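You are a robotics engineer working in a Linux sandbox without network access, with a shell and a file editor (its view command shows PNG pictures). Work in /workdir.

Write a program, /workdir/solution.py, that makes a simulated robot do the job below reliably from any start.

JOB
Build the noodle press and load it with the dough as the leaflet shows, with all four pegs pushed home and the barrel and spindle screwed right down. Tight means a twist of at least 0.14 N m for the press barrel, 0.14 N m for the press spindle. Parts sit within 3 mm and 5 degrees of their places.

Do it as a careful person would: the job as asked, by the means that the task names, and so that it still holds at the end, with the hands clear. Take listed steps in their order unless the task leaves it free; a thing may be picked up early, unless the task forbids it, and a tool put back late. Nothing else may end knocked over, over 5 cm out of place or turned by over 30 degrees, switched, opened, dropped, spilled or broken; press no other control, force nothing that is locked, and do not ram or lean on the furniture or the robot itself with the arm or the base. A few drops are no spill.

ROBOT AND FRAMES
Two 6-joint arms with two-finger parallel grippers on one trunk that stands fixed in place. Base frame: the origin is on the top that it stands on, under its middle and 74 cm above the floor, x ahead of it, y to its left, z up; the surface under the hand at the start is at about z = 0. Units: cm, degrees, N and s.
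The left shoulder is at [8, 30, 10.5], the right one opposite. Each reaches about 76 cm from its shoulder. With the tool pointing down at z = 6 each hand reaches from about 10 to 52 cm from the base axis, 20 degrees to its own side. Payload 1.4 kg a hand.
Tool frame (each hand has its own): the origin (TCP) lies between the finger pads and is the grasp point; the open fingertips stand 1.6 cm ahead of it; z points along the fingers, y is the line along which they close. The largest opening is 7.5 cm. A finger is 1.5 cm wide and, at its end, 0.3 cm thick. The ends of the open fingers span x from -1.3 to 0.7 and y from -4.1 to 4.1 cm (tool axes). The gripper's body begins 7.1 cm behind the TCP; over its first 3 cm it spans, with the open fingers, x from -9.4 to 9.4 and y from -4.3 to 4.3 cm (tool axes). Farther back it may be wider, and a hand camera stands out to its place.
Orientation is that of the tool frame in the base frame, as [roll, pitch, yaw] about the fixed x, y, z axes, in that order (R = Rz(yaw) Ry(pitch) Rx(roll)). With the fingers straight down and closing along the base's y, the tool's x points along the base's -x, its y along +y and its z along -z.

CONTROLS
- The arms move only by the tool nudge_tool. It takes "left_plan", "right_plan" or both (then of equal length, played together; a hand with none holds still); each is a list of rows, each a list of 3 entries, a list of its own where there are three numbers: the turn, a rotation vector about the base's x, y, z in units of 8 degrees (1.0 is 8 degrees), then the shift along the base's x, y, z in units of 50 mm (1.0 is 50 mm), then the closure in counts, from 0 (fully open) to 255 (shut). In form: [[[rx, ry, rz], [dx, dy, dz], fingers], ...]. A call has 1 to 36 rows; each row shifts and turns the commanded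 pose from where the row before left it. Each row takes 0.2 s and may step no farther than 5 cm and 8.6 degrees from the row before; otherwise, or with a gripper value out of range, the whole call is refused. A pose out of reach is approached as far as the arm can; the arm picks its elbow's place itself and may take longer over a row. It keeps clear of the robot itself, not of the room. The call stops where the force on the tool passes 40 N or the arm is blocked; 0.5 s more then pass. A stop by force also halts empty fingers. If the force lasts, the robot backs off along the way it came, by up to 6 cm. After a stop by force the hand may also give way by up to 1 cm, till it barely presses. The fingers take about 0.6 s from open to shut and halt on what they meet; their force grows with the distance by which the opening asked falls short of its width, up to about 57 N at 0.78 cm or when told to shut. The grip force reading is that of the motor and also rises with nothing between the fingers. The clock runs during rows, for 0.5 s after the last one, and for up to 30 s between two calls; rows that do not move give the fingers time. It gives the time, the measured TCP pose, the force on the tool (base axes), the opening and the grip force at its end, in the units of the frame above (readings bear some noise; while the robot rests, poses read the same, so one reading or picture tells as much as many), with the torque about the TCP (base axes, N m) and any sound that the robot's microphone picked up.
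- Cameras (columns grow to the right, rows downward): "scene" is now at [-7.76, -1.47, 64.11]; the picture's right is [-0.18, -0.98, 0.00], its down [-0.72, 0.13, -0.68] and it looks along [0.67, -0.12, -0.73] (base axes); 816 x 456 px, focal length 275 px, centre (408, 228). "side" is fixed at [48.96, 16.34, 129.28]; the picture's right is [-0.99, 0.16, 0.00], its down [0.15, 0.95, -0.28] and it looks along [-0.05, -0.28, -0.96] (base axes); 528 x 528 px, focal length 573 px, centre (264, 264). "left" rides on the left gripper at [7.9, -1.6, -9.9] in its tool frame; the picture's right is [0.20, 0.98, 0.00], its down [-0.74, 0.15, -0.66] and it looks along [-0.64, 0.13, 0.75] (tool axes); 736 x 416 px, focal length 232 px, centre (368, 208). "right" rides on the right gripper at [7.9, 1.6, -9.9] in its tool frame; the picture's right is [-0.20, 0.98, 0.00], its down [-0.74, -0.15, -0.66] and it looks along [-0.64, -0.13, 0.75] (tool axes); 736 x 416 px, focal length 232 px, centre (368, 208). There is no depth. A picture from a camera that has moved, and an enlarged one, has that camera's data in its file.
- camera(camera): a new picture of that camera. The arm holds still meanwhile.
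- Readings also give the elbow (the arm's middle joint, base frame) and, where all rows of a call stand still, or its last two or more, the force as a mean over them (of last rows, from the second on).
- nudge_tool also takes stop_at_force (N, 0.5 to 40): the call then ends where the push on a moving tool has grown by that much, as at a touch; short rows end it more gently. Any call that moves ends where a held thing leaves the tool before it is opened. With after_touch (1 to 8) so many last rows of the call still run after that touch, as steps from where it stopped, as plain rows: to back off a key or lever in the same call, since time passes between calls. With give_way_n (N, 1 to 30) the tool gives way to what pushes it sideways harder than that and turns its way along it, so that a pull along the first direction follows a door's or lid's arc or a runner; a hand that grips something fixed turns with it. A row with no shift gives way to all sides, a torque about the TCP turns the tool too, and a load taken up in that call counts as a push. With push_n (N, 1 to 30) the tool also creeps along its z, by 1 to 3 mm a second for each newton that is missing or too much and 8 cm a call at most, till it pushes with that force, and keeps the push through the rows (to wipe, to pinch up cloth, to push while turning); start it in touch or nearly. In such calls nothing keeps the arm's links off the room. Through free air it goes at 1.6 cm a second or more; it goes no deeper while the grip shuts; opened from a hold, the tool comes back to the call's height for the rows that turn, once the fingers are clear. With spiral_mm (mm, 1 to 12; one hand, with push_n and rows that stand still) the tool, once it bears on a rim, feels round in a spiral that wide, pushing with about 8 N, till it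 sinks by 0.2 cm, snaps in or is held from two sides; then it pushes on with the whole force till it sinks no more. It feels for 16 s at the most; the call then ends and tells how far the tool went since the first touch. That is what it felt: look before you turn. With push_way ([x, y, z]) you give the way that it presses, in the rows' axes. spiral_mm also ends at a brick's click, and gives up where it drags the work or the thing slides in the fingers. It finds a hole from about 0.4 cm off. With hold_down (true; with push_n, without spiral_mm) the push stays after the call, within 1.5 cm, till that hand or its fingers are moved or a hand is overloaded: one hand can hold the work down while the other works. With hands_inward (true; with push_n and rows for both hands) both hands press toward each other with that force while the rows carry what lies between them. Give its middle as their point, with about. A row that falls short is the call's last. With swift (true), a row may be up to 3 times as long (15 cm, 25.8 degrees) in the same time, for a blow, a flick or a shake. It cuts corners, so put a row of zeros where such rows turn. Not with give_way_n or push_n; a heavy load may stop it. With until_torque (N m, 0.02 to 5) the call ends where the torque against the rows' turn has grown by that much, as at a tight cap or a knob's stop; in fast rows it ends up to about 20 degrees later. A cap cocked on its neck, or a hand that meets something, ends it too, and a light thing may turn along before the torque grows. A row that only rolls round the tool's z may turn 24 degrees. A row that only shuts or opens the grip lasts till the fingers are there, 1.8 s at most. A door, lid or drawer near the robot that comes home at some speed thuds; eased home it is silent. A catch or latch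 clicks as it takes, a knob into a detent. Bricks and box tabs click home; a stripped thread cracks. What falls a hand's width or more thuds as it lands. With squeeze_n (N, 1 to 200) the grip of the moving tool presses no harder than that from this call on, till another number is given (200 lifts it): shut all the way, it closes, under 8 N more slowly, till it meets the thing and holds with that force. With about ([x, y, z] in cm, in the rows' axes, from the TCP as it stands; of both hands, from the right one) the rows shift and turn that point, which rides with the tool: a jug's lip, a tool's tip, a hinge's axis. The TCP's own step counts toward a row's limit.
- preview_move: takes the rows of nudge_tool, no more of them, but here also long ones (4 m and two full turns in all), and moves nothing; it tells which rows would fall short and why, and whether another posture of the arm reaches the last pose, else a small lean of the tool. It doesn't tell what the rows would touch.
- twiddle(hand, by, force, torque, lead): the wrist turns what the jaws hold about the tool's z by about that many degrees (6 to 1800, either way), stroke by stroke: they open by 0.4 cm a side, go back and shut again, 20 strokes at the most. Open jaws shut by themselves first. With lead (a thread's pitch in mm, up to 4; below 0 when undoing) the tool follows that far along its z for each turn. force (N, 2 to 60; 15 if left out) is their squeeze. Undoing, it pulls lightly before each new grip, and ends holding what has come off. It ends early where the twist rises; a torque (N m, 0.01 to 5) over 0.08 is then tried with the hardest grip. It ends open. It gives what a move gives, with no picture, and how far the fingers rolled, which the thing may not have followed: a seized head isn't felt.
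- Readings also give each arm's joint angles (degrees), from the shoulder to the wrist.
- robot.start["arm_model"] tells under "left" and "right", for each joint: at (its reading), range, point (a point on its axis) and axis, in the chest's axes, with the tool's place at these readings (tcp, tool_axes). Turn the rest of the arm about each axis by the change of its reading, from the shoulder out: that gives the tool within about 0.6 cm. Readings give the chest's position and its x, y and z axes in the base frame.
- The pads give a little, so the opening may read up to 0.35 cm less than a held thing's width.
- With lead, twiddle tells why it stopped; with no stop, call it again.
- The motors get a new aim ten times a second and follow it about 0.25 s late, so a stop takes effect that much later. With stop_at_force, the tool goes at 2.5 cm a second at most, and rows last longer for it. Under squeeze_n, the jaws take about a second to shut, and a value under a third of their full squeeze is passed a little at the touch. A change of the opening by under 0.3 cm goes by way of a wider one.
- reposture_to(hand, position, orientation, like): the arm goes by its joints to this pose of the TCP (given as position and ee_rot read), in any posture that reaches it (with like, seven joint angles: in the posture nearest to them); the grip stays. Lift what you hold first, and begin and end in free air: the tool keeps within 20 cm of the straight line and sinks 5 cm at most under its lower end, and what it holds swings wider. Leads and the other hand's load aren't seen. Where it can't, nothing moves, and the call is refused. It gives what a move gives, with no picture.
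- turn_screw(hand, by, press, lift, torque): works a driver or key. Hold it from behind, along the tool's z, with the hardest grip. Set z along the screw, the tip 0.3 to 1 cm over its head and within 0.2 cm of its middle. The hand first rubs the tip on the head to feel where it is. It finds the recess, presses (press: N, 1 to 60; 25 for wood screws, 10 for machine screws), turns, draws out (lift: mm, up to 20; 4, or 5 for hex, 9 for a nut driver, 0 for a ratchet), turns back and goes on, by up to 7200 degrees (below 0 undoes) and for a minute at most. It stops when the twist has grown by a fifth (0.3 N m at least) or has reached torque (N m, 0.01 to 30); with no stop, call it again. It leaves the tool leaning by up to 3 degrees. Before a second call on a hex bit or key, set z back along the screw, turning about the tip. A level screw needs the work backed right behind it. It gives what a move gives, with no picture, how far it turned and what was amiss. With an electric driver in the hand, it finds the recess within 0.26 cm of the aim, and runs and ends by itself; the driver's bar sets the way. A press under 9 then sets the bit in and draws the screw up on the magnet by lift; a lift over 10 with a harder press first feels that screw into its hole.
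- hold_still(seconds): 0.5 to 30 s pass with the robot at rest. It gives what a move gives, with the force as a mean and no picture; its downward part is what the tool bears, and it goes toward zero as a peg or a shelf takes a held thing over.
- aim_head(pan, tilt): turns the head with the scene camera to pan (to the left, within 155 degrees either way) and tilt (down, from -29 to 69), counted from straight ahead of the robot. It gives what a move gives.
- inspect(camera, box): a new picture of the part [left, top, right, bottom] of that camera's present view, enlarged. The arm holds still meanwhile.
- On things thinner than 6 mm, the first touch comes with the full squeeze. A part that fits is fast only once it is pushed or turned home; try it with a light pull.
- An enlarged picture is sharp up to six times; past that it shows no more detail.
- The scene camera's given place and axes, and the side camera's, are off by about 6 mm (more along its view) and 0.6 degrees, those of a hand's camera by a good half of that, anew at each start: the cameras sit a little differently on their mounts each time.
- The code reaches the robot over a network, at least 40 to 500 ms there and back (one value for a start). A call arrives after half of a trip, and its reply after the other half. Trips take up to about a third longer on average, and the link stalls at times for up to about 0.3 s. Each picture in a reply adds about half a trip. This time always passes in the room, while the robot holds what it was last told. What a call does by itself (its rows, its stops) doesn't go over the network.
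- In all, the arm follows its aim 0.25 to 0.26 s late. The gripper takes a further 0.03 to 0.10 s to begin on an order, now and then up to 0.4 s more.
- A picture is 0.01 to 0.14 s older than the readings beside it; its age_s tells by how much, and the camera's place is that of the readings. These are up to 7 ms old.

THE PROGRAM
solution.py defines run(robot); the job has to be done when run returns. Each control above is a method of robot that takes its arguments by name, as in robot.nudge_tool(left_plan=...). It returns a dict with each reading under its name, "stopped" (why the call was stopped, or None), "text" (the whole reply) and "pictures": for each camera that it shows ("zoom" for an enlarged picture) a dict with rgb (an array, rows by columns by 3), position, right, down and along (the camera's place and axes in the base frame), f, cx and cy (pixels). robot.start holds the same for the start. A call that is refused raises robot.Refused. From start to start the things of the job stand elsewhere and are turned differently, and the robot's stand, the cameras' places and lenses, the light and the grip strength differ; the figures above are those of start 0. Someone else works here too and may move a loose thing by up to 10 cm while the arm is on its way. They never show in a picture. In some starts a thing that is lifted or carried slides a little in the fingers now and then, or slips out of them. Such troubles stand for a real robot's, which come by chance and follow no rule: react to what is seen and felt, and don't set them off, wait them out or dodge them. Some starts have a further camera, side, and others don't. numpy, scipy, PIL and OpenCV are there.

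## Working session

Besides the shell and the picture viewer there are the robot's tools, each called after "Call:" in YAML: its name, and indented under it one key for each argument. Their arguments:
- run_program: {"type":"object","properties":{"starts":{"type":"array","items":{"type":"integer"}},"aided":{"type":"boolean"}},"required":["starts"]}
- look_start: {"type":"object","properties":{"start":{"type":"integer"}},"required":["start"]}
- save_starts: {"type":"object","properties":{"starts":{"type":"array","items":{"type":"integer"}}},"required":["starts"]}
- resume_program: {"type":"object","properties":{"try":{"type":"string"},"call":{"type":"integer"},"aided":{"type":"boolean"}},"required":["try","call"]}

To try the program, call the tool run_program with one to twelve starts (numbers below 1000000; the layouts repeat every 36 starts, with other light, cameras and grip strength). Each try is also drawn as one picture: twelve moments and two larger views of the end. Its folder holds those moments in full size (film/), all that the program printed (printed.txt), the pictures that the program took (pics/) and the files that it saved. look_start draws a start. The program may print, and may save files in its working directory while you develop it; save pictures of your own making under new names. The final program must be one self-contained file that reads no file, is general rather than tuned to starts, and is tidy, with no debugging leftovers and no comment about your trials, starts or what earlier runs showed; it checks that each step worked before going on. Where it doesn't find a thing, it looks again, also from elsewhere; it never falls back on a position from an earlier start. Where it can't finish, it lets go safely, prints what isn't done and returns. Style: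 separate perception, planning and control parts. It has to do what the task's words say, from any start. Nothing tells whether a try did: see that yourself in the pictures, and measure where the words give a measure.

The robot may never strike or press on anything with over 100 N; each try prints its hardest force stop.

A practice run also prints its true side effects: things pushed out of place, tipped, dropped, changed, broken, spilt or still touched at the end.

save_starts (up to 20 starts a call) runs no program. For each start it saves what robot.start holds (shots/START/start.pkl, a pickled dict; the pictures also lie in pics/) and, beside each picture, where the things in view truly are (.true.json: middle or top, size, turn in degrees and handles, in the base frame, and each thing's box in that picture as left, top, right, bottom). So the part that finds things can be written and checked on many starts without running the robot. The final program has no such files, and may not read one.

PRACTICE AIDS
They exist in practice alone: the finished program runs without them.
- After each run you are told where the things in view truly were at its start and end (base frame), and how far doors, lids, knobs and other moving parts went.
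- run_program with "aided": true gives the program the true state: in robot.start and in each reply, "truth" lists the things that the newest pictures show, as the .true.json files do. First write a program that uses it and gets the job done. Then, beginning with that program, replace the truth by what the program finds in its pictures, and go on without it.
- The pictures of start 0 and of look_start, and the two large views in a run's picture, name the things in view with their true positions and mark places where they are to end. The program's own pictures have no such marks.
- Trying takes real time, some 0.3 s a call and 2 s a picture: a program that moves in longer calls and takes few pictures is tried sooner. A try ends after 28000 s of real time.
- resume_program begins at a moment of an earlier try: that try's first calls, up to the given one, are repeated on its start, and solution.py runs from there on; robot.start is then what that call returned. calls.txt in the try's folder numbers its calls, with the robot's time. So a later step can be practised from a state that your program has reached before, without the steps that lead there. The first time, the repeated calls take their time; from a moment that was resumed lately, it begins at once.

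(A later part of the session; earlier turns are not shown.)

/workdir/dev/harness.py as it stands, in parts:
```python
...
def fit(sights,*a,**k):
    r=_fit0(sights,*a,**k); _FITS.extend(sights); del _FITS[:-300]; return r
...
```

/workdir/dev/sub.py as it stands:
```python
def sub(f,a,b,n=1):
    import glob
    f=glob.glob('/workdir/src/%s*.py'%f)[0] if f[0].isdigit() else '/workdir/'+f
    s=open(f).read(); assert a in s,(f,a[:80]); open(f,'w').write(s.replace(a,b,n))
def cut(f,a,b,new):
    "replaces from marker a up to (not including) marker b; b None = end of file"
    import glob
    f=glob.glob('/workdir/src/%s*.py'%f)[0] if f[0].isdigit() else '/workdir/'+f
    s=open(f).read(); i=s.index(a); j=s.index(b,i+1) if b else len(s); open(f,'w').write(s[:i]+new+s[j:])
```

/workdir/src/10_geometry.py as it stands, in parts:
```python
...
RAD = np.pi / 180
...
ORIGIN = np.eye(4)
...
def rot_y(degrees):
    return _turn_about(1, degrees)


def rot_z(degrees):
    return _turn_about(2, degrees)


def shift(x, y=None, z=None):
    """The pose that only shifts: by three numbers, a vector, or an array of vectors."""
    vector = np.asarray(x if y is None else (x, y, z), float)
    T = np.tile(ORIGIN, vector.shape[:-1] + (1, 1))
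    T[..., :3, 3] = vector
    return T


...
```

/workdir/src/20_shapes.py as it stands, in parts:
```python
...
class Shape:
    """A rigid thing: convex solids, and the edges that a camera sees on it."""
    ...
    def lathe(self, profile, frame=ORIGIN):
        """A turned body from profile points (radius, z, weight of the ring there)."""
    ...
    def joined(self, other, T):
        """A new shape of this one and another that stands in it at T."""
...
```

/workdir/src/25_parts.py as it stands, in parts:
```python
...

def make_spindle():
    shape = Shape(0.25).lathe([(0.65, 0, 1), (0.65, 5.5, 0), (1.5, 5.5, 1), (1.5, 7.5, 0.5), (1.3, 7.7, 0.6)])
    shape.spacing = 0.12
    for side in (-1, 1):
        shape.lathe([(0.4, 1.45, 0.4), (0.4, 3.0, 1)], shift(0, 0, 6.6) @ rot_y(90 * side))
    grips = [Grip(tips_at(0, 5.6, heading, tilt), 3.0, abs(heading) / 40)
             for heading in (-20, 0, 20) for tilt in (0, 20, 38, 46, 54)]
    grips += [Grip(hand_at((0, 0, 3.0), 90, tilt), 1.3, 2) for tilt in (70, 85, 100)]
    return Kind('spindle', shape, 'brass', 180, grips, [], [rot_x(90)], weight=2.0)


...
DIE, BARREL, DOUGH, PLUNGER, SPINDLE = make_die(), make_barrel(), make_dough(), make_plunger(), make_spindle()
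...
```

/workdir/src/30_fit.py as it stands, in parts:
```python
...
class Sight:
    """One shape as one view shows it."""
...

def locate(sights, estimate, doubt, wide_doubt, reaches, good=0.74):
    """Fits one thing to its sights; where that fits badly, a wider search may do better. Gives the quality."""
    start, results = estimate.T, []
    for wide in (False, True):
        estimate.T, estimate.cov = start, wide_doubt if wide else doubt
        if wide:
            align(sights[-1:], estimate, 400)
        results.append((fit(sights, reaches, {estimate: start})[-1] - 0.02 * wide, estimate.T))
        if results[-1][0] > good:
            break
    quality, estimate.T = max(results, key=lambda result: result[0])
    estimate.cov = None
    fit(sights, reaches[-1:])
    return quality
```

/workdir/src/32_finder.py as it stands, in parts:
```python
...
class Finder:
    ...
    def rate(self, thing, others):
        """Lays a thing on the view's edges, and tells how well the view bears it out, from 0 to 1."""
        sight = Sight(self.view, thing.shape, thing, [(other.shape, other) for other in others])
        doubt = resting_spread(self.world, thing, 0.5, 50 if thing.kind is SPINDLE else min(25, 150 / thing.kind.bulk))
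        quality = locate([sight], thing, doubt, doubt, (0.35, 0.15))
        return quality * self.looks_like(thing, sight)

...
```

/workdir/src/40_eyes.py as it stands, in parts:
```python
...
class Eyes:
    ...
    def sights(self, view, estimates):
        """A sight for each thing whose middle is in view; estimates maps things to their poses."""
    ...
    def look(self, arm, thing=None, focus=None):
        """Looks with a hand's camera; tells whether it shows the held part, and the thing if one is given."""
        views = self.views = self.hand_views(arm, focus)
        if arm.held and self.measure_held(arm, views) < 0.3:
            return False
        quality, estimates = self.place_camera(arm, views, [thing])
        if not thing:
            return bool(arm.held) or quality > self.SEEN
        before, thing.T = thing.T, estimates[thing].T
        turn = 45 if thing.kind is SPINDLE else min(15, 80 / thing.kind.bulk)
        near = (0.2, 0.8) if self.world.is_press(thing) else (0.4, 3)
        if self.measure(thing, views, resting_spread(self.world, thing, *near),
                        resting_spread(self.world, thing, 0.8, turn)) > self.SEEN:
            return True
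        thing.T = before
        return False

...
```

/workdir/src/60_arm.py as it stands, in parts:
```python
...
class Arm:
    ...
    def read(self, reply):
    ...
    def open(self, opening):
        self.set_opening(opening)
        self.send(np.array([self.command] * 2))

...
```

View /workdir/pics/a.jpg

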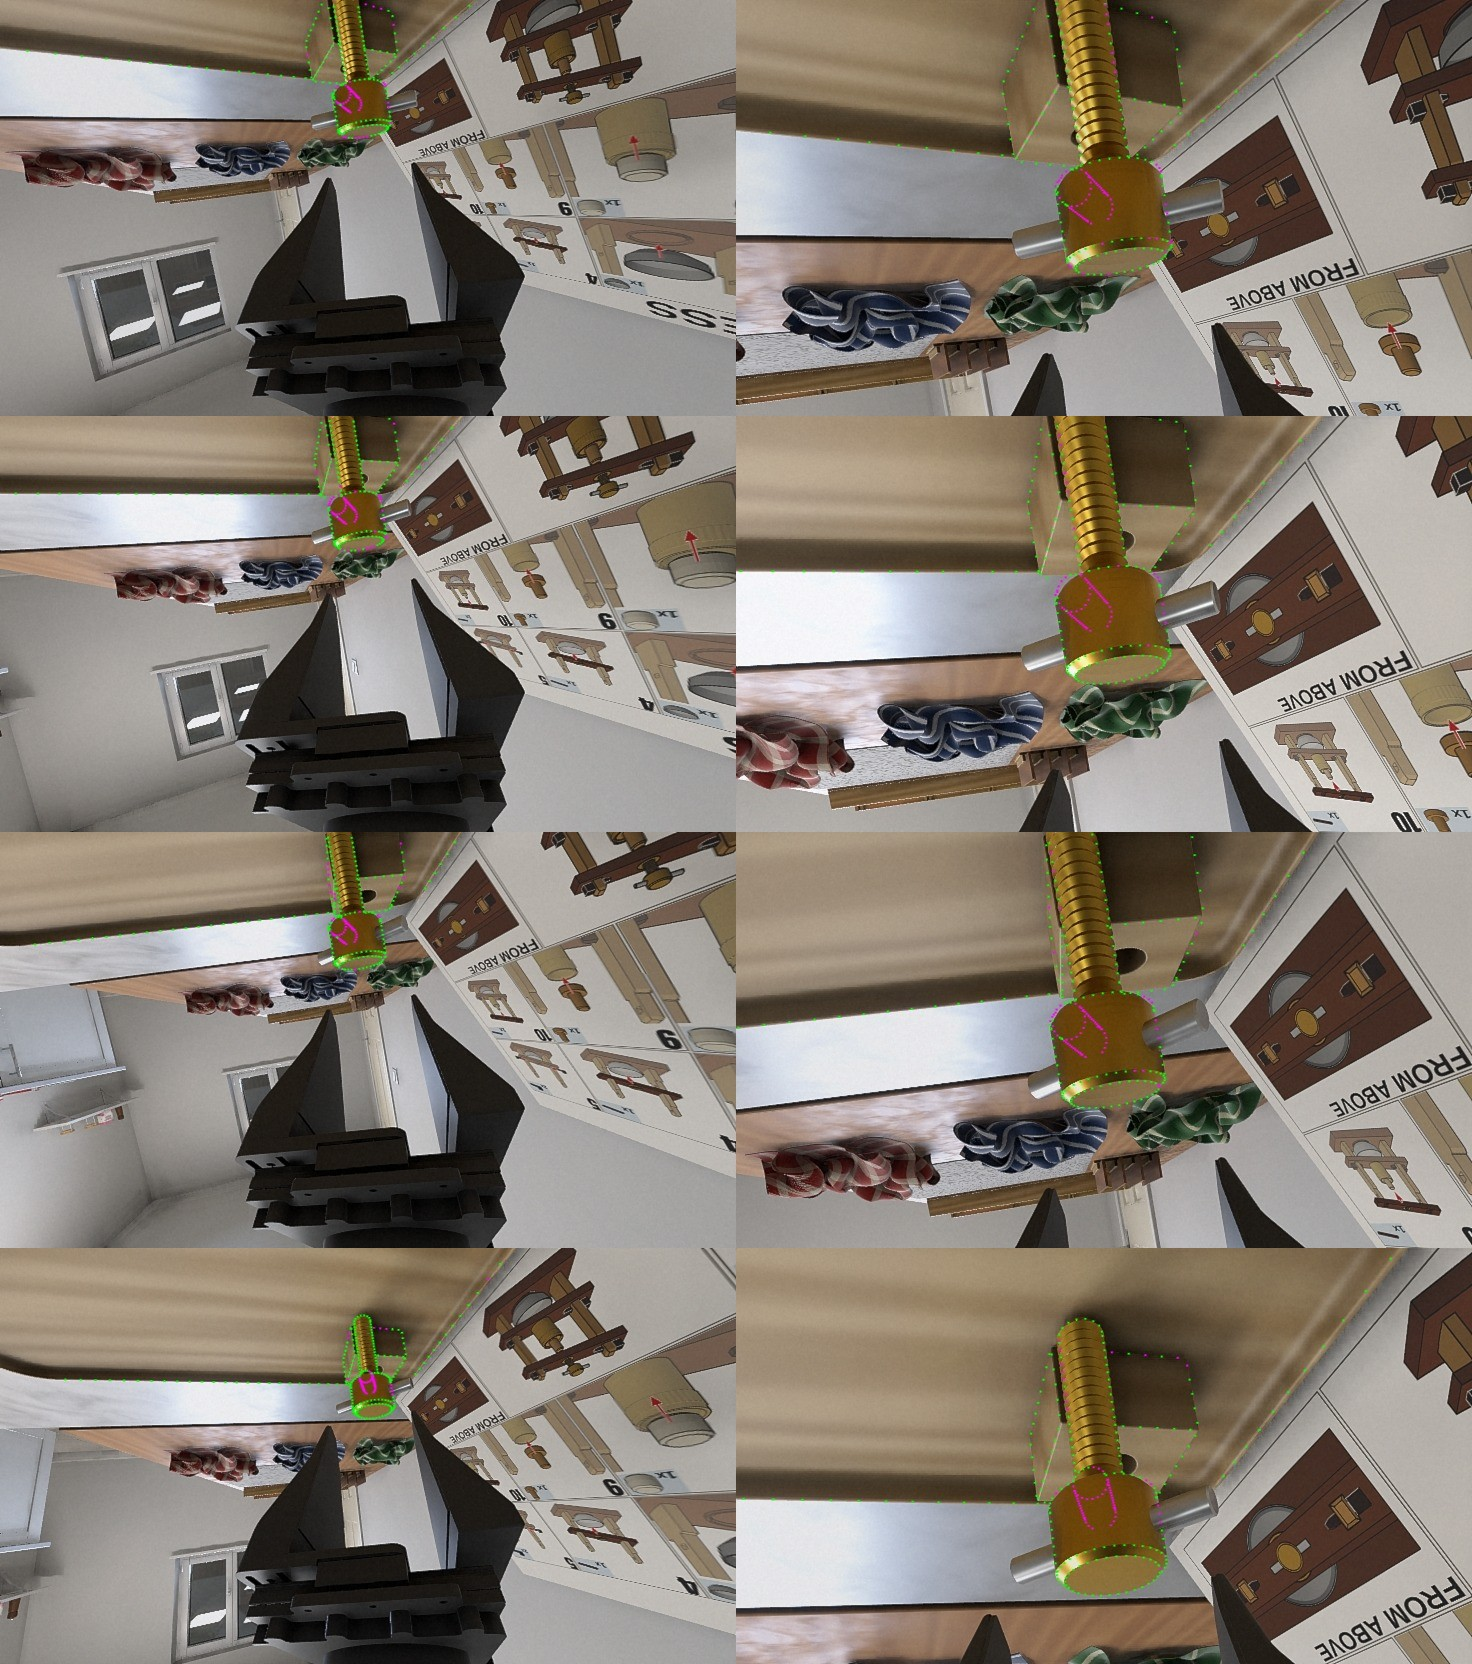

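View /workdir/pics/leaf.png

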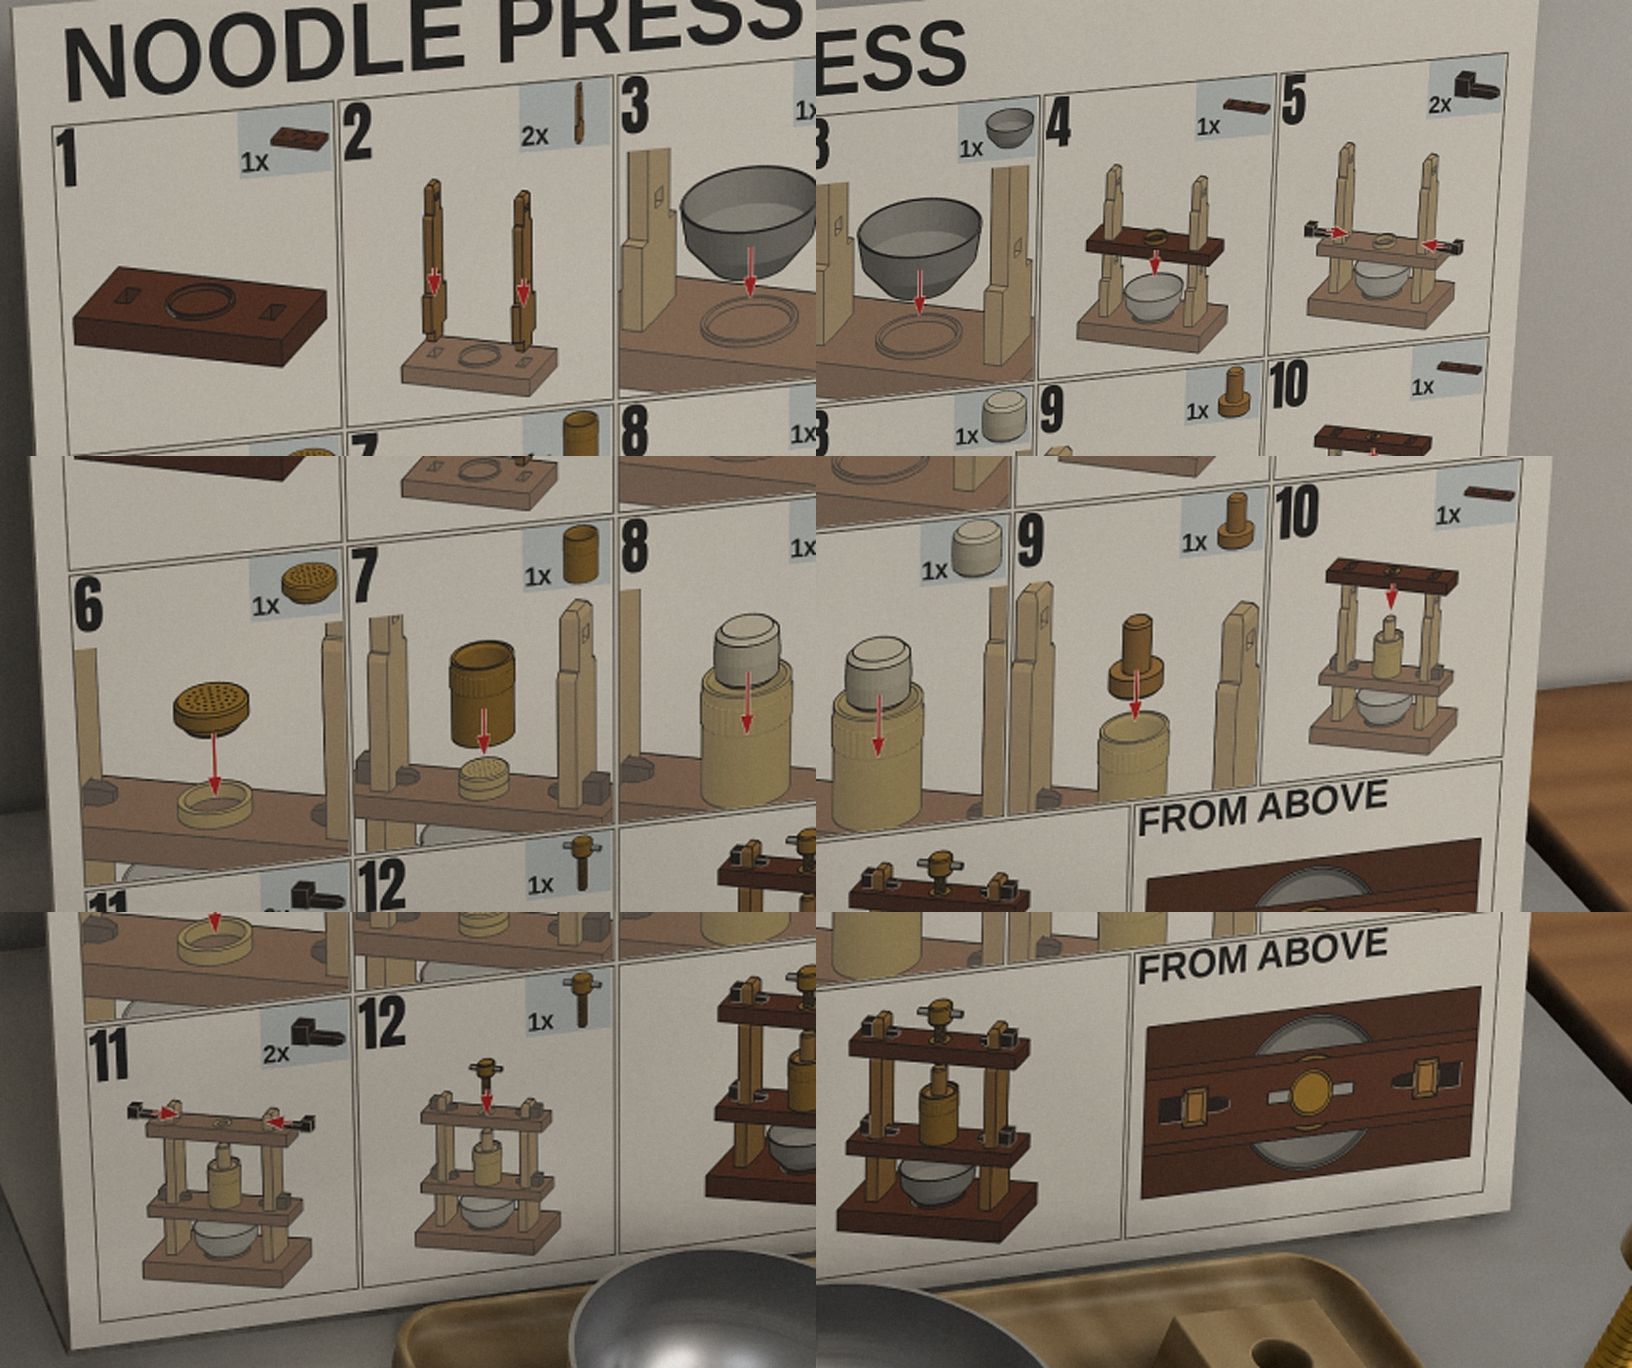

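```bash
cd /workdir; cat src/20_shapes* src/50_room*; grep -n "^def \|^class \|^[A-Z_]* =" src/10_geo* src/22_hand*
```

```text
# ======================================================================
# Models: shapes
# ======================================================================

def rectangle(hx, hy, z, x=0.0, y=0.0):
    return np.array([[x - hx, y - hy, z], [x + hx, y - hy, z], [x + hx, y + hy, z], [x - hx, y + hy, z]])


class Shape:
    """A rigid thing: convex solids, and the edges that a camera sees on it."""

    def __init__(self, spacing=0.3):
        self.spacing = spacing
        self.corners = []          # vertices of each convex solid
        self.planes = []           # its faces as rows (normal, offset)
        self.points = np.zeros((0, 3))
        self.tangents = np.zeros((0, 3))
        self.weights = np.zeros(0)
        self.cones = []            # (frame, r0, z0, r1, z1, spacing): their outlines depend on the view
        self._bounds = []

    def solid(self, corners):
        corners = np.asarray(corners, float)
        self.corners.append(corners)
        self.planes.append(np.unique(np.round(ConvexHull(corners).equations, 5), axis=0))
        return self

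    def block(self, low, high):
        return self.solid(list(itertools.product(*zip(low, high))))

    def _stack(self, rims, heights):
        """One solid for each run of rims between two steps."""
        cuts = [0] + [k + 1 for k in range(len(rims) - 1) if heights[k + 1] == heights[k]] + [len(rims)]
        for a, b in zip(cuts, cuts[1:]):
            self.solid(np.concatenate(rims[a:b]))

    def mark(self, points, tangents, weight):
        points = np.asarray(points, float)
        self.points = np.r_[self.points, points]
        self.tangents = np.r_[self.tangents, np.broadcast_to(tangents, points.shape)]
        self.weights = np.r_[self.weights, np.full(len(points), weight)]

    def line(self, a, b, weight=1.0):
        a, b = np.asarray(a, float), np.asarray(b, float)
        if length(b - a) > 0.2:
            count = int(np.ceil(np.clip(length(b - a) / self.spacing, 1, 30)))
            self.mark(a + np.outer((np.arange(count) + 0.5) / count, b - a), unit(b - a), weight)

    def loop(self, corners, weight=1.0):
        for a, b in zip(corners, np.roll(corners, -1, axis=0)):
            self.line(a, b, weight)

    def ring(self, radius, z, weight=1.0, frame=ORIGIN):
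        count = int(np.clip(2 * np.pi * radius / self.spacing, 16, 80))
        angle = np.arange(count) * 2 * np.pi / count
        c, s = np.cos(angle), np.sin(angle)
        self.mark(apply(frame, np.c_[radius * c, radius * s, np.full(count, z)]),
                  np.c_[-s, c, 0 * c] @ frame[:3, :3].T, weight)

    def loft(self, sections, frame=ORIGIN, weight=1.0):
        """A square bar from sections (z, half width along x, half width along y)."""
        rims = [apply(frame, rectangle(hx, hy, z)) for z, hx, hy in sections]
        for k, rim in enumerate(rims):
            near = [sections[n] for n in (k - 1, k + 1) if 0 <= n < len(sections)]
            for side in range(4):
                across = 2 if side % 2 == 0 else 1
                flush = len(near) == 2 and all(n[across] == sections[k][across] for n in near)
                if not flush:
                    self.line(rim[side], rim[(side + 1) % 4], weight * (1.0 if len(near) == 1 else 0.4))
        for lower, upper in zip(rims, rims[1:]):
            for a, b in zip(lower, upper):
                self.line(a, b, weight)
        self._stack(rims, [section[0] for section in sections])
        return self

    def lathe(self, profile, frame=ORIGIN):
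        """A turned body from profile points (radius, z, weight of the ring there)."""
        circle = rot_z(np.arange(16) * 22.5)[:, :3, 0]
        for radius, z, weight in profile:
            if weight:
                self.ring(radius, z, weight, frame)
        for (r0, z0, _), (r1, z1, _) in zip(profile, profile[1:]):
            if z1 - z0 > 0.35:
                self.cones.append((frame, r0, z0, r1, z1, self.spacing))
        self._stack([apply(frame, circle * r + UP * z) for r, z, _ in profile], [p[1] for p in profile])
        return self

    def joined(self, other, T):
        """A new shape of this one and another that stands in it at T."""
        both, back = Shape(), inverse(T)
        both.corners = self.corners + [apply(T, corners) for corners in other.corners]
        both.planes = self.planes + [planes @ back for planes in other.planes]
        both.points = np.r_[self.points, apply(T, other.points)]
        both.tangents = np.r_[self.tangents, other.tangents @ T[:3, :3].T]
        both.weights = np.r_[self.weights, other.weights]
        both.cones = self.cones + [(T @ cone[0],) + cone[1:] for cone in other.cones]
        return both

    def edges(self, eye):
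        """Points, tangents and weights of the edges and outlines for an eye in the shape's frame."""
        points, tangents, weights = [self.points], [self.tangents], [self.weights]
        for frame, r0, z0, r1, z1, spacing in self.cones:
            e = apply(inverse(frame), eye)
            cosine = (r0 + (r1 - r0) / (z1 - z0) * (e[2] - z0)) / max(length(e[:2]), 1e-6)
            if abs(cosine) < 0.98:
                count = int(np.ceil(np.hypot(z1 - z0, r1 - r0) / spacing))
                for side in (-1, 1):
                    angle = np.arctan2(e[1], e[0]) + side * np.arccos(cosine)
                    out = np.array([np.cos(angle), np.sin(angle), 0])
                    a, b = apply(frame, [out * r0 + UP * z0, out * r1 + UP * z1])
                    points.append(a + np.outer((np.arange(count) + 0.5) / count, b - a))
                    tangents.append(np.tile(unit(b - a), (count, 1)))
                    weights.append(np.ones(count))
        return np.concatenate(points), np.concatenate(tangents), np.concatenate(weights)

    def on_outline(self, eye, points, tangents):
        side = 0.06 * unit(np.cross(tangents, points - eye))
        left, right = (self.hides(eye, eye + 3 * (points + s * side - eye), 0.0) for s in (1, -1))
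        return left != right

    def visible_edges(self, eye, count):
        """About count edge points that the eye sees; those of the outline weigh most."""
        points, tangents, weights = self.edges(eye)
        seen = np.flatnonzero(~self.hides(eye, points))
        seen = seen[::len(seen) // count + 1]
        points, tangents = points[seen], tangents[seen]
        return points, tangents, np.where(self.on_outline(eye, points, tangents), 1.0, 0.6 * weights[seen])

    def hides(self, eye, points, grow=-0.02):
        """Which points lie behind the shape for this eye; all in the shape's frame."""
        hidden = np.zeros(len(points), bool)
        rays = points - eye
        heading = unit(rays)
        for planes, (centre, radius) in zip(self.planes, self.bounds()):
            aside = (centre - eye) @ (centre - eye) - (heading @ (centre - eye)) ** 2
            near = np.flatnonzero(aside < (radius + 2 * abs(grow)) ** 2)
            if len(near):
                start = planes[:, :3] @ eye + planes[:, 3] - grow
                rate = rays[near] @ planes[:, :3].T
                with np.errstate(divide='ignore', invalid='ignore'):
                    cross = -start / rate
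                enter = np.where(rate < 0, cross, 0).max(1)
                leave = np.where(rate >= 0, cross, 1).min(1)
                hidden[near] |= np.maximum(enter, 0) < np.minimum(leave, 1)
        return hidden

    def bounds(self):
        """A ball round each solid."""
        for corners in self.corners[len(self._bounds):]:
            centre = (corners.min(0) + corners.max(0)) / 2
            self._bounds.append((centre, np.linalg.norm(corners - centre, axis=1).max()))
        return self._bounds

    def vertices(self):
        return np.concatenate(self.corners)

    def middle(self):
        vertices = self.vertices()
        return (vertices.min(0) + vertices.max(0)) / 2

    def skin(self, spacing):
        """Evenly spread points on the edges and faces, to test the shape against others."""
        pool = [self.vertices(), self.points, self.core(400, 1.0)]
        kept = []
        for point in np.concatenate(pool):
            if not kept or np.linalg.norm(np.array(kept) - point, axis=1).min() > spacing:
                kept.append(point)
        return np.array(kept)

    def core(self, count, size=0.75):
        """Points inside the solids, each shrunk to this size."""
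        random = np.random.default_rng(0)
        areas = np.array([ConvexHull(corners).area for corners in self.corners])
        points = []
        for corners, share in zip(self.corners, areas / areas.sum()):
            a, b = corners[random.integers(len(corners), size=(2, int(count * share) + 1))]
            mixed = a + (b - a) * random.random((len(a), 1))
            points.append(corners.mean(0) + size * (mixed - corners.mean(0)))
        return np.concatenate(points)


class Obstacles:
    """Convex solids in the base frame."""
    FAR = 3.0

    def __init__(self, bodies):
        corners = [apply(T, points) for shape, T in bodies for points in shape.corners]
        self.planes = [planes @ inverse(T) for shape, T in bodies for planes in shape.planes]
        self.low = np.array([points.min(0) for points in corners]).reshape(-1, 3)
        self.high = np.array([points.max(0) for points in corners]).reshape(-1, 3)

    def gap(self, centres, radii=0.0):
        """For each row of balls, the least gap to the solids, up to FAR."""
        gaps = np.full(len(centres), self.FAR)
        reach = self.FAR + np.max(radii)
        low, high = centres.min(1) - reach, centres.max(1) + reach
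        near = np.all((low[:, None] < self.high) & (high[:, None] > self.low), -1)
        for k in np.flatnonzero(near.any(0)):
            rows, planes = near[:, k], self.planes[k].astype(np.float32)
            points = centres[rows].astype(np.float32)
            outside = (planes[:, :3] @ points.reshape(-1, 3).T + planes[:, 3:]).max(0).reshape(len(points), -1)
            gaps[rows] = np.minimum(gaps[rows], (outside - radii).min(1))
        return gaps


# ======================================================================
# Planning: free room and ways through it
# ======================================================================

class Stuck(Exception):
    """A step can't be done as things stand."""


FOLDED = np.array([-20.0, 78, 72, 90, 0])      # the outer five joints of an arm that is drawn in and up


def arm_balls(model, q, opening):
    """Centres and radii of balls that cover fingertips, fingers, palm and links, for many postures."""
    frames = model.frames(q)
    finger = FINGER_POINTS + np.multiply.outer(np.broadcast_to(opening, len(q)), [[0, 0.5, 0]])
    fingers = apply(frames[6], np.concatenate([finger, finger * [1, -1, 1]], 1))
    tips = np.tile(FINGER_POINTS[:, 2] > -1.5, 2)
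    links = np.concatenate([apply(frames[joint], balls[:, :3]) for joint, balls in LINK_BALLS.items()], 1)
    return [(fingers[:, tips], 0.0), (fingers[:, ~tips], 0.0),
            (apply(frames[6], model.palm[:, :3]), model.palm[:, 3]),
            (links, np.concatenate(list(LINK_BALLS.values()))[:, 3])]


def self_gap(linkage, q, opening):
    """How much nearer the robot would let the hand come to the feet, the shoulder and the upper arm."""
    finger = np.array([(-0.3, 0.1, -0.25), (0, 1.7, -5.9), (-4.3, -1.8, -6.4)])
    finger = finger + np.multiply.outer(np.broadcast_to(opening, len(q)), [[0, 0.5, 0]])
    camera = np.tile([8.5, -2 * linkage.sign, -11.1], (len(q), 1, 1))
    frames = linkage.frames(q)
    centres = apply(frames[6], np.concatenate([finger, finger * [1, -1, 1], camera], 1))
    from_feet = np.min([np.abs(centres - [6, y, 0]) for y in (-30, 30)], 0) - [0, 6.9, 4.5]
    from_shoulder = centres - apply(frames[1], [(0, 0, 0)]) + 0.6 * UP
    from_upper_arm = np.abs(apply(inverse(frames[1]), centres) - 13 * UP) - 13 * UP
    gaps = np.min([np.linalg.norm(np.maximum(from_feet, 0), axis=-1) - 3.7, np.linalg.norm(from_shoulder, axis=-1) - 4.5,
                   np.linalg.norm(np.maximum(from_upper_arm, 0), axis=-1) - 3.8], 0)
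    return (gaps - [1.6, 1.5, 4.9, 1.6, 1.5, 4.9, 2.2]).min(1)


def arm_shape(model, q):
    """An arm's bulk as convex solids."""
    _, (fingers, _), (palm, radii), _ = arm_balls(model, q[None], OPEN)
    frames = model.frames(q)
    groups = [(apply(frames[joint], balls[:, :3]), balls[:, 3]) for joint, balls in LINK_BALLS.items()]
    tips = apply(frames[6], [(0, side * 4.1, 1.6) for side in (-1, 1)])
    groups += [(palm[0], radii), (np.r_[fingers[0], tips], np.zeros(len(fingers[0]) + 2))]
    rays = unit([ray for ray in itertools.product((-1, 0, 1), repeat=3) if any(ray)])
    shape = Shape()
    for centres, radii in groups:
        outermost = np.argmax(centres @ rays.T + radii[:, None], 0)
        shape.solid(centres[outermost] + (radii[outermost, None] + 0.2) * rays)
    return shape


class Room:
    """The room that one arm has. Its fingers may touch the handled thing, which stands on floor."""
    LEAST = np.array([0.03, 0.25, 0.35, 1.0])
    WANTED = np.array([0.8, 1.3, 1.8, 3.0])
    CRUISING = np.array([2.5, 8.0])      # gap to things and height above the table on the way

    def __init__(self, model, bodies, handled=(), floor=0.0):
        self.model, self.floor = model, floor
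        self.others, self.handled = Obstacles(bodies), Obstacles(handled)

    def gaps(self, q, opening):
        """The gaps of fingertips, fingers, palm and links to things, and their heights."""
        groups = arm_balls(self.model, q, opening)
        gaps = np.stack([self.others.gap(*group) for group in groups], 1)
        gaps[:, 2] = np.minimum(gaps[:, 2], self_gap(self.model.linkage, q, opening) - 0.15)
        for k in (2, 3):
            gaps[:, k] = np.minimum(gaps[:, k], self.handled.gap(*groups[k]))
        (palm, radii), (links, thickness) = groups[2:]
        upper_arm = len(LINK_BALLS[1])
        apart = np.linalg.norm(palm[:, :, None] - links[:, None, :upper_arm], axis=-1)
        gaps[:, 3] = np.minimum(gaps[:, 3], (apart - radii[:, None] - thickness[:upper_arm]).min((1, 2)))
        return gaps, np.stack([(centres[..., 2] - radii).min(1) for centres, radii in groups], 1)

    def reach_cost(self, tools):
        q = self.model.solve(tools)
        margin = self.model.linkage.margin(q)
        near = np.maximum(margin, 0)
        return q, np.where(margin > 0, 2 * np.exp(-near / 7) + 3 * np.exp(-near / 2), np.inf)

    def cost(self, tools, opening):
        """How cramped the arm is with its tool at each of these poses; infinite where it can't be."""
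        q, cost = self.reach_cost(tools)
        reached = np.isfinite(cost)
        if reached.any():
            gaps, heights = self.gaps(q[reached], np.broadcast_to(opening, cost.shape)[reached])
            heights -= self.floor
            heights[:, 0] += np.where(heights[:, 0] > 0.05, 1, -1)
            gaps = np.minimum(gaps, heights)
            cramped = 3 * np.sum(np.maximum(1 - gaps / self.WANTED, 0) ** 2, 1)
            cost[reached] += np.where((gaps < self.LEAST).any(1), np.inf, cramped)
        return cost

    def leeway(self, q, opening, load):
        """The least gap and height of the arm and of the points that it carries in its tool's frame."""
        gaps, heights = self.gaps(q, opening)
        leeway = np.c_[gaps.min(1), heights.min(1)]
        if load is not None:
            points = apply(self.model.tool(q), load)
            leeway = np.minimum(leeway, np.c_[self.others.gap(points), points[..., 2].min(1)])
        return leeway

    def way_out(self, T, opening, load=None):
        """The end of the best straight move, up or back, that gets the tool clear of things."""
        backward = -T[:3, 2]
        flat = unit(backward * [1, 1, 0] + 0.05 * UP)
        best = -np.inf, T
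        for direction in unit([UP, UP + backward, backward, flat + backward, flat]):
            tools = shift(np.outer(np.arange(0, 9.1, 0.75), direction)) @ T
            q, cost = self.reach_cost(tools)
            count = np.isfinite(np.cumsum(cost[1:])).sum() + 1
            if count > 1 and np.isfinite(q[0]).all():
                gaps, heights = self.leeway(q[:count], opening, load).T
                worst = np.minimum.accumulate(np.minimum(gaps - min(gaps[0], 1.0), 0))
                scores = 6 * worst + gaps + 0.3 * np.minimum(heights, self.CRUISING[1])
                best = max(best, (scores.max(), tools[scores.argmax()]), key=lambda pair: pair[0])
        return best[1]

    def detours(self, start, goal, count, wild, random):
        """Postures beside the straight way. Unless wild, they leave the tool's tilt as it is."""
        linkage = self.model.linkage
        line = start + np.clip(random.uniform(-0.3, 1.3, (count, 1)), 0, 1) * (goal - start)
        tools = linkage.tool(line)
        offsets = (random.normal(size=(count, 3)) * [0.7, 0.7, 0.5] + 0.7 * UP) * random.uniform(2, 18, (count, 1))
        nodes = linkage.solve(shift(offsets) @ tools)
        folded = np.c_[line[:, 0], np.tile(FOLDED, (count, 1))]
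        nodes = np.where(np.isfinite(nodes), nodes, line)
        nodes += min(1, 3 * wild) * random.random((count, 1)) ** 2 * (folded - nodes)
        return nodes + wild * random.normal(size=nodes.shape) * random.random((count, 1)) * [25, 25, 30, 45, 45, 70]

    def exits(self, start):
        """Postures that lie straight above, behind and around one."""
        T = self.model.linkage.tool(start)
        rays = (rot_z(np.arange(0, 360, 45))[:, None] @ rot_y([-10, -45]))[..., :3, 0].reshape(-1, 3)
        q = self.model.linkage.solve(shift(np.r_[8 * rays, [4 * UP, 9 * UP, 15 * UP, -8 * T[:3, 2]]]) @ T)
        return q[np.isfinite(q).all(1)]

    def route(self, start, goal, opening, load=None):
        """Postures that lead from start to goal with room to spare, on straight lines of the joints."""
        linkage = self.model.linkage
        ends = np.array([start, goal])
        end_leeway = self.leeway(ends, opening, load)
        least_margin = min(linkage.margin(ends).min(), 5) - 1
        random = np.random.default_rng(0)

        def free(q):
            away = np.linalg.norm((q[:, None] - ends) * JOINT_SCALE, axis=-1)
            needed = np.minimum(self.CRUISING, (end_leeway + away[..., None] * [0.15, 0.5 * slack]).min(1))
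            return np.all(self.leeway(q, opening, load) > needed * slack - 0.25, 1) & (linkage.margin(q) > least_margin)

        for count, slack, wild in ((40, 1.0, 0), (100, 0.8, 0.15), (200, 0.6, 0.4), (400, 0.4, 1)):
            if free(joint_line(start, goal)).all():
                return ends
            trees = [Tree(end, free, self.exits(end)) for end in ends]
            for k, target in enumerate(self.detours(start, goal, count, wild, random)):
                one, other = trees[::-1] if k % 2 else trees
                one.grow(target)
                if other.grow(one.nodes[-1]):
                    return shortened(trees[0].last_branch()[::-1] + trees[1].last_branch()[1:], free)
        raise Stuck('there is no free way for the arm')


JOINT_SCALE = np.array([0.7, 0.7, 0.6, 0.35, 0.35, 0.2])      # about how many cm a degree moves the hand


def joint_line(a, b):
    return np.linspace(a, b, int(length((b - a) * JOINT_SCALE) / 1.3) + 3)


class Tree:
    """Postures that are linked to a root by free lines."""

    def __init__(self, root, free, first_targets):
        self.nodes, self.parents, self.free = [root], [None], free
        for target in first_targets:
            self.grow(target, 0)

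    def grow(self, target, parent=None):
        """Goes from the nearest node toward a target as far as the way is free; tells whether it gets there."""
        if parent is None:
            parent = np.linalg.norm((np.array(self.nodes) - target) * JOINT_SCALE, axis=1).argmin()
        line = joint_line(self.nodes[parent], target)
        steps = np.cumprod(self.free(line[1:])).sum()
        arrived = steps == len(line) - 1
        if arrived or steps > 2:
            for step in list(range(6, steps - 2, 6)) + [steps if arrived else steps - 1]:
                self.nodes.append(line[step])
                self.parents.append(parent)
                parent = len(self.nodes) - 1
        return arrived

    def last_branch(self):
        branch = [len(self.nodes) - 1]
        while self.parents[branch[-1]] is not None:
            branch.append(self.parents[branch[-1]])
        return [self.nodes[k] for k in branch]


def shortened(way, free):
    """The way without the corners that can be cut."""
    for _ in range(2):
        fine, way = np.concatenate([joint_line(a, b)[:-1:4] for a, b in zip(way, way[1:])] + [way[-1:]]), way[:1]
        at, way = 0, list(way)
        while at < len(fine) - 1:
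            at = next((k for k in range(len(fine) - 1, at + 1, -1) if free(joint_line(fine[at], fine[k])).all()), at + 1)
            way.append(fine[at])
        way.reverse()
    return np.array(way)
src/10_geometry.py:20:RAD = np.pi / 180
src/10_geometry.py:21:UP = np.array([0.0, 0.0, 1.0])
src/10_geometry.py:22:ORIGIN = np.eye(4)
src/10_geometry.py:25:def _turn_about(axis, degrees):
src/10_geometry.py:36:def rot_x(degrees):
src/10_geometry.py:40:def rot_y(degrees):
src/10_geometry.py:44:def rot_z(degrees):
src/10_geometry.py:48:def shift(x, y=None, z=None):
src/10_geometry.py:56:def inverse(T):
src/10_geometry.py:64:def apply(T, points):
src/10_geometry.py:70:def unit(v):
src/10_geometry.py:75:def length(v):
src/10_geometry.py:79:def wrap(degrees, period=360.0):
src/10_geometry.py:83:def azimuth(v):
src/10_geometry.py:87:def yaw_of(T):
src/10_geometry.py:91:def angle_between(a, b):
src/10_geometry.py:95:def tilt_of(T):
src/10_geometry.py:99:def level(T):
src/10_geometry.py:104:def moved(T, step):
src/10_geometry.py:113:def step_between(A, B):
src/10_geometry.py:119:def distance_between(A, B):
src/10_geometry.py:125:def straight(A, B, spacing=1.0):
src/10_geometry.py:132:def turned_about(point, axis, degrees):
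src/10_geometry.py:138:def spread(turn, move):
src/10_geometry.py:143:def carried_over(cov, offset):
src/10_geometry.py:150:def along(corners, spacing):
src/22_hand.py:7:OPEN = 7.5
src/22_hand.py:8:FINGER_FRONT = [(0.65, 1.55, 0.3), (0.6, -1.2, 0.8), (0.6, -5.2, 2.45), (0.6, -6.2, 2.5)]    # x, z, thickness
src/22_hand.py:9:FINGER_BACK = [(-0.45, 1.55, 0.3), (-1.4, 0.5, 0.4), (-3.0, -1.25, 0.7), (-6.0, -3.6, 1.6), (-9.4, -4.8, 2.4)]
src/22_hand.py:12:def finger_outline():
src/22_hand.py:26:def hand_shape(opening):
src/22_hand.py:35:def _finger_points():
src/22_hand.py:44:FINGER_POINTS = _finger_points()
src/22_hand.py:45:PALM_BALLS = np.concatenate([      # x, y, z, radius
src/22_hand.py:49:LINK_BALLS = {      # by the joint that carries them
src/22_hand.py:55:def camera_balls(place):
src/22_hand.py:61:class Linkage:
```

```bash
cd /workdir; export OMP_NUM_THREADS=1; cat > /tmp/e.py <<'EOF'
exec(open('/workdir/dev/sub.py').read())
sub('25','''def make_spindle():
    shape = Shape(0.25).lathe([(0.65, 0, 1), (0.65, 5.5, 0), (1.5, 5.5, 1), (1.5, 7.5, 0.5), (1.3, 7.7, 0.6)])
    shape.spacing = 0.12
    for side in (-1, 1):
        shape.lathe([(0.4, 1.45, 0.4), (0.4, 3.0, 1)], shift(0, 0, 6.6) @ rot_y(90 * side))
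''','''SPINDLE_BAR = Shape(0.12).lathe([(0.4, 1.45, 0.4), (0.4, 3.0, 1)], shift(0, 0, 6.6) @ rot_y(90))
SPINDLE_BAR = SPINDLE_BAR.joined(SPINDLE_BAR, rot_z(180))


def make_spindle():
    shape = Shape(0.25).lathe([(0.65, 0, 1), (0.65, 5.5, 0), (1.5, 5.5, 1), (1.5, 7.5, 0.5), (1.3, 7.7, 0.6)])
    shape = shape.joined(SPINDLE_BAR, ORIGIN)
''')
sub('30','''def locate(sights,''','''def turn_to_bar(sight):
    """Turns the spindle about its axis to where the view shows its bar."""
    poses, scores = sight.pose.T @ rot_z(np.arange(-90, 90, 6)), []
    for pose in map(Estimate, poses):
        bar = Sight(sight.view, SPINDLE_BAR, pose, [*sight.others, (sight.shape, pose)])
        fit([bar], (0.18,))
        scores.append(bar.weights @ (bar.support - 0.4))
    sight.pose.T = poses[np.argmax(scores)]


def locate(sights,''')
sub('30','''    quality, estimate.T = max(results, key=lambda result: result[0])
    estimate.cov = None
''','''    quality, estimate.T = max(results, key=lambda result: result[0])
    estimate.cov = None
    if sights[-1].shape is SPINDLE.shape:
        turn_to_bar(sights[-1])
        estimate.cov = doubt + np.pad(np.outer(estimate.T[:3, 2], estimate.T[:3, 2]) * (5 * RAD) ** 2, (0, 3))
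        quality = fit(sights, reaches[1:])[-1]
        estimate.cov = None
''')
sub('32',"50 if thing.kind is SPINDLE else min(25, 150 / thing.kind.bulk)","min(25, 150 / thing.kind.bulk)")
sub('40',"45 if thing.kind is SPINDLE else min(15, 80 / thing.kind.bulk)","min(15, 80 / thing.kind.bulk)")
EOF
python /tmp/e.py; sed -n 95,150p src/10_geometry.py; ls runs; ls runs/031_start4/pics | tail -20; cat dev/det2.py | head -40
```

```text
def tilt_of(T):
    return angle_between(T[:3, 2], UP)


def level(T):
    """The pose with the same origin and heading, standing upright."""
    return shift(T[:3, 3]) @ rot_z(yaw_of(T))


def moved(T, step):
    """T turned about its origin by step[:3] (radians) and shifted by step[3:]; either may be many."""
    step = np.asarray(step, float)
    turn = Rotation.from_rotvec(step[..., :3].copy()).as_matrix() @ T[..., :3, :3]
    out = shift(T[..., :3, 3] + step[..., 3:])
    out[..., :3, :3] = turn
    return out


def step_between(A, B):
    """The step that moves pose A to pose B."""
    turn = Rotation.from_matrix(B[..., :3, :3] @ A[..., :3, :3].swapaxes(-1, -2)).as_rotvec()
    return np.concatenate([turn, B[..., :3, 3] - A[..., :3, 3]], -1)


def distance_between(A, B):
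    """How far two poses lie apart: cm and degrees."""
    step = step_between(A, B)
    return length(step[3:]), length(step[:3]) / RAD


def straight(A, B, spacing=1.0):
    """Poses on the straight way from A to B, without A; three degrees count as one cm."""
    move, turn = distance_between(A, B)
    count = int(max(move, turn / 3) / spacing) + 1
    return moved(A, np.outer(np.arange(1, count + 1) / count, step_between(A, B)))


def turned_about(point, axis, degrees):
    """The motion, or motions, that turn the world about an axis through a point."""
    turn = np.multiply.outer(np.asarray(degrees, float) * RAD, np.r_[unit(axis), 0, 0, 0])
    return moved(shift(point), turn) @ shift(-np.asarray(point, float))


def spread(turn, move):
    """Covariance of a step from standard deviations in degrees and cm."""
    return np.diag(np.r_[np.broadcast_to(turn, 3) * RAD, np.broadcast_to(move, 3)] ** 2)


def carried_over(cov, offset):
    """The covariance of a step for a point that lies at an offset from the one that it is given for."""
    lever = np.eye(6)
    lever[3:, :3] = np.cross(np.eye(3), offset).T
    return lever @ cov @ lever.T


def along(corners, spacing):
001_start0
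004_start0
007_start12
007_start14
007_start18
007_start5
008_start14
009_start0
009_start1
009_start11
009_start13
009_start17
009_start19
009_start2
009_start21
009_start3
009_start4
009_start7
009_start9
010_start3
010_start4
011_start3
012_start3
012_start4
013_start4
014_start4
015_start14
015_start3
016_start14
016_start4
017_start4
018_start4
019_start4
020_start4
021_start4
022_start4
023_start4
024_start4
025_start4
026_start14
027_start4
028_start4
029_start4
030_start14
031_start4
974_zoom.json
974_zoom.png
985_left.json
985_left.png
986_zoom.json
986_zoom.png
989_right.json
989_right.png
990_zoom.json
990_zoom.png
992_right.json
992_right.png
993_zoom.json
993_zoom.png
995_right.json
995_right.png
996_zoom.json
996_zoom.png
999_scene.json
999_scene.png
src=open('/workdir/dev/det.py').read(); exec(src[:src.index('files=')])
ims=[]
for k,kind,area in eval(sys.argv[1]):
    D=pickle.load(open('runs/009_start%d/pano.pkl'%k,'rb')); p=stitch(D['wide'],D['tiles']); covers=[(ARM_FEET,ORIGIN,0.3)]
    for h in ('left','right'):
        m=ArmModel(h); covers.append((arm_shape(m,m.linkage.solve(readT(D['read'],h))),ORIGIN,0.3))
    v=View(p,Estimate(camT(p)),covers); w=World(); F=Finder(v,w)
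    if kind in KIT: F.find_trays()
    print(k,kind.name,[(t['centre'],t['yaw']) for t in D['truth'] if KIND[t['name']] is kind]); ss=[]
    for T in F.guesses(kind,ORIGIN,np.array(area)):
        t=Thing(kind,T); s=F.rate(t,w.things); si=Sight(v,t.shape,t); q=fit([si],(.15,)); print('  ',T[:3,3],round(yaw_of(T)),'->',t.T[:3,3],round(yaw_of(t.T)),'%.2f q %.2f looks %.2f'%(s,q[0],F.looks_like(t,si))); ss.append(si)
    if ss:
        u=v.project(ss[0].pose.centre).astype(int); im=draw(v,ss[:1]); u=np.clip(u,[300,230],v.size-[300,230]); ims.append(im[u[1]-230:u[1]+230,u[0]-300:u[0]+300])
sheet(ims,3,'pics/a.png')
```

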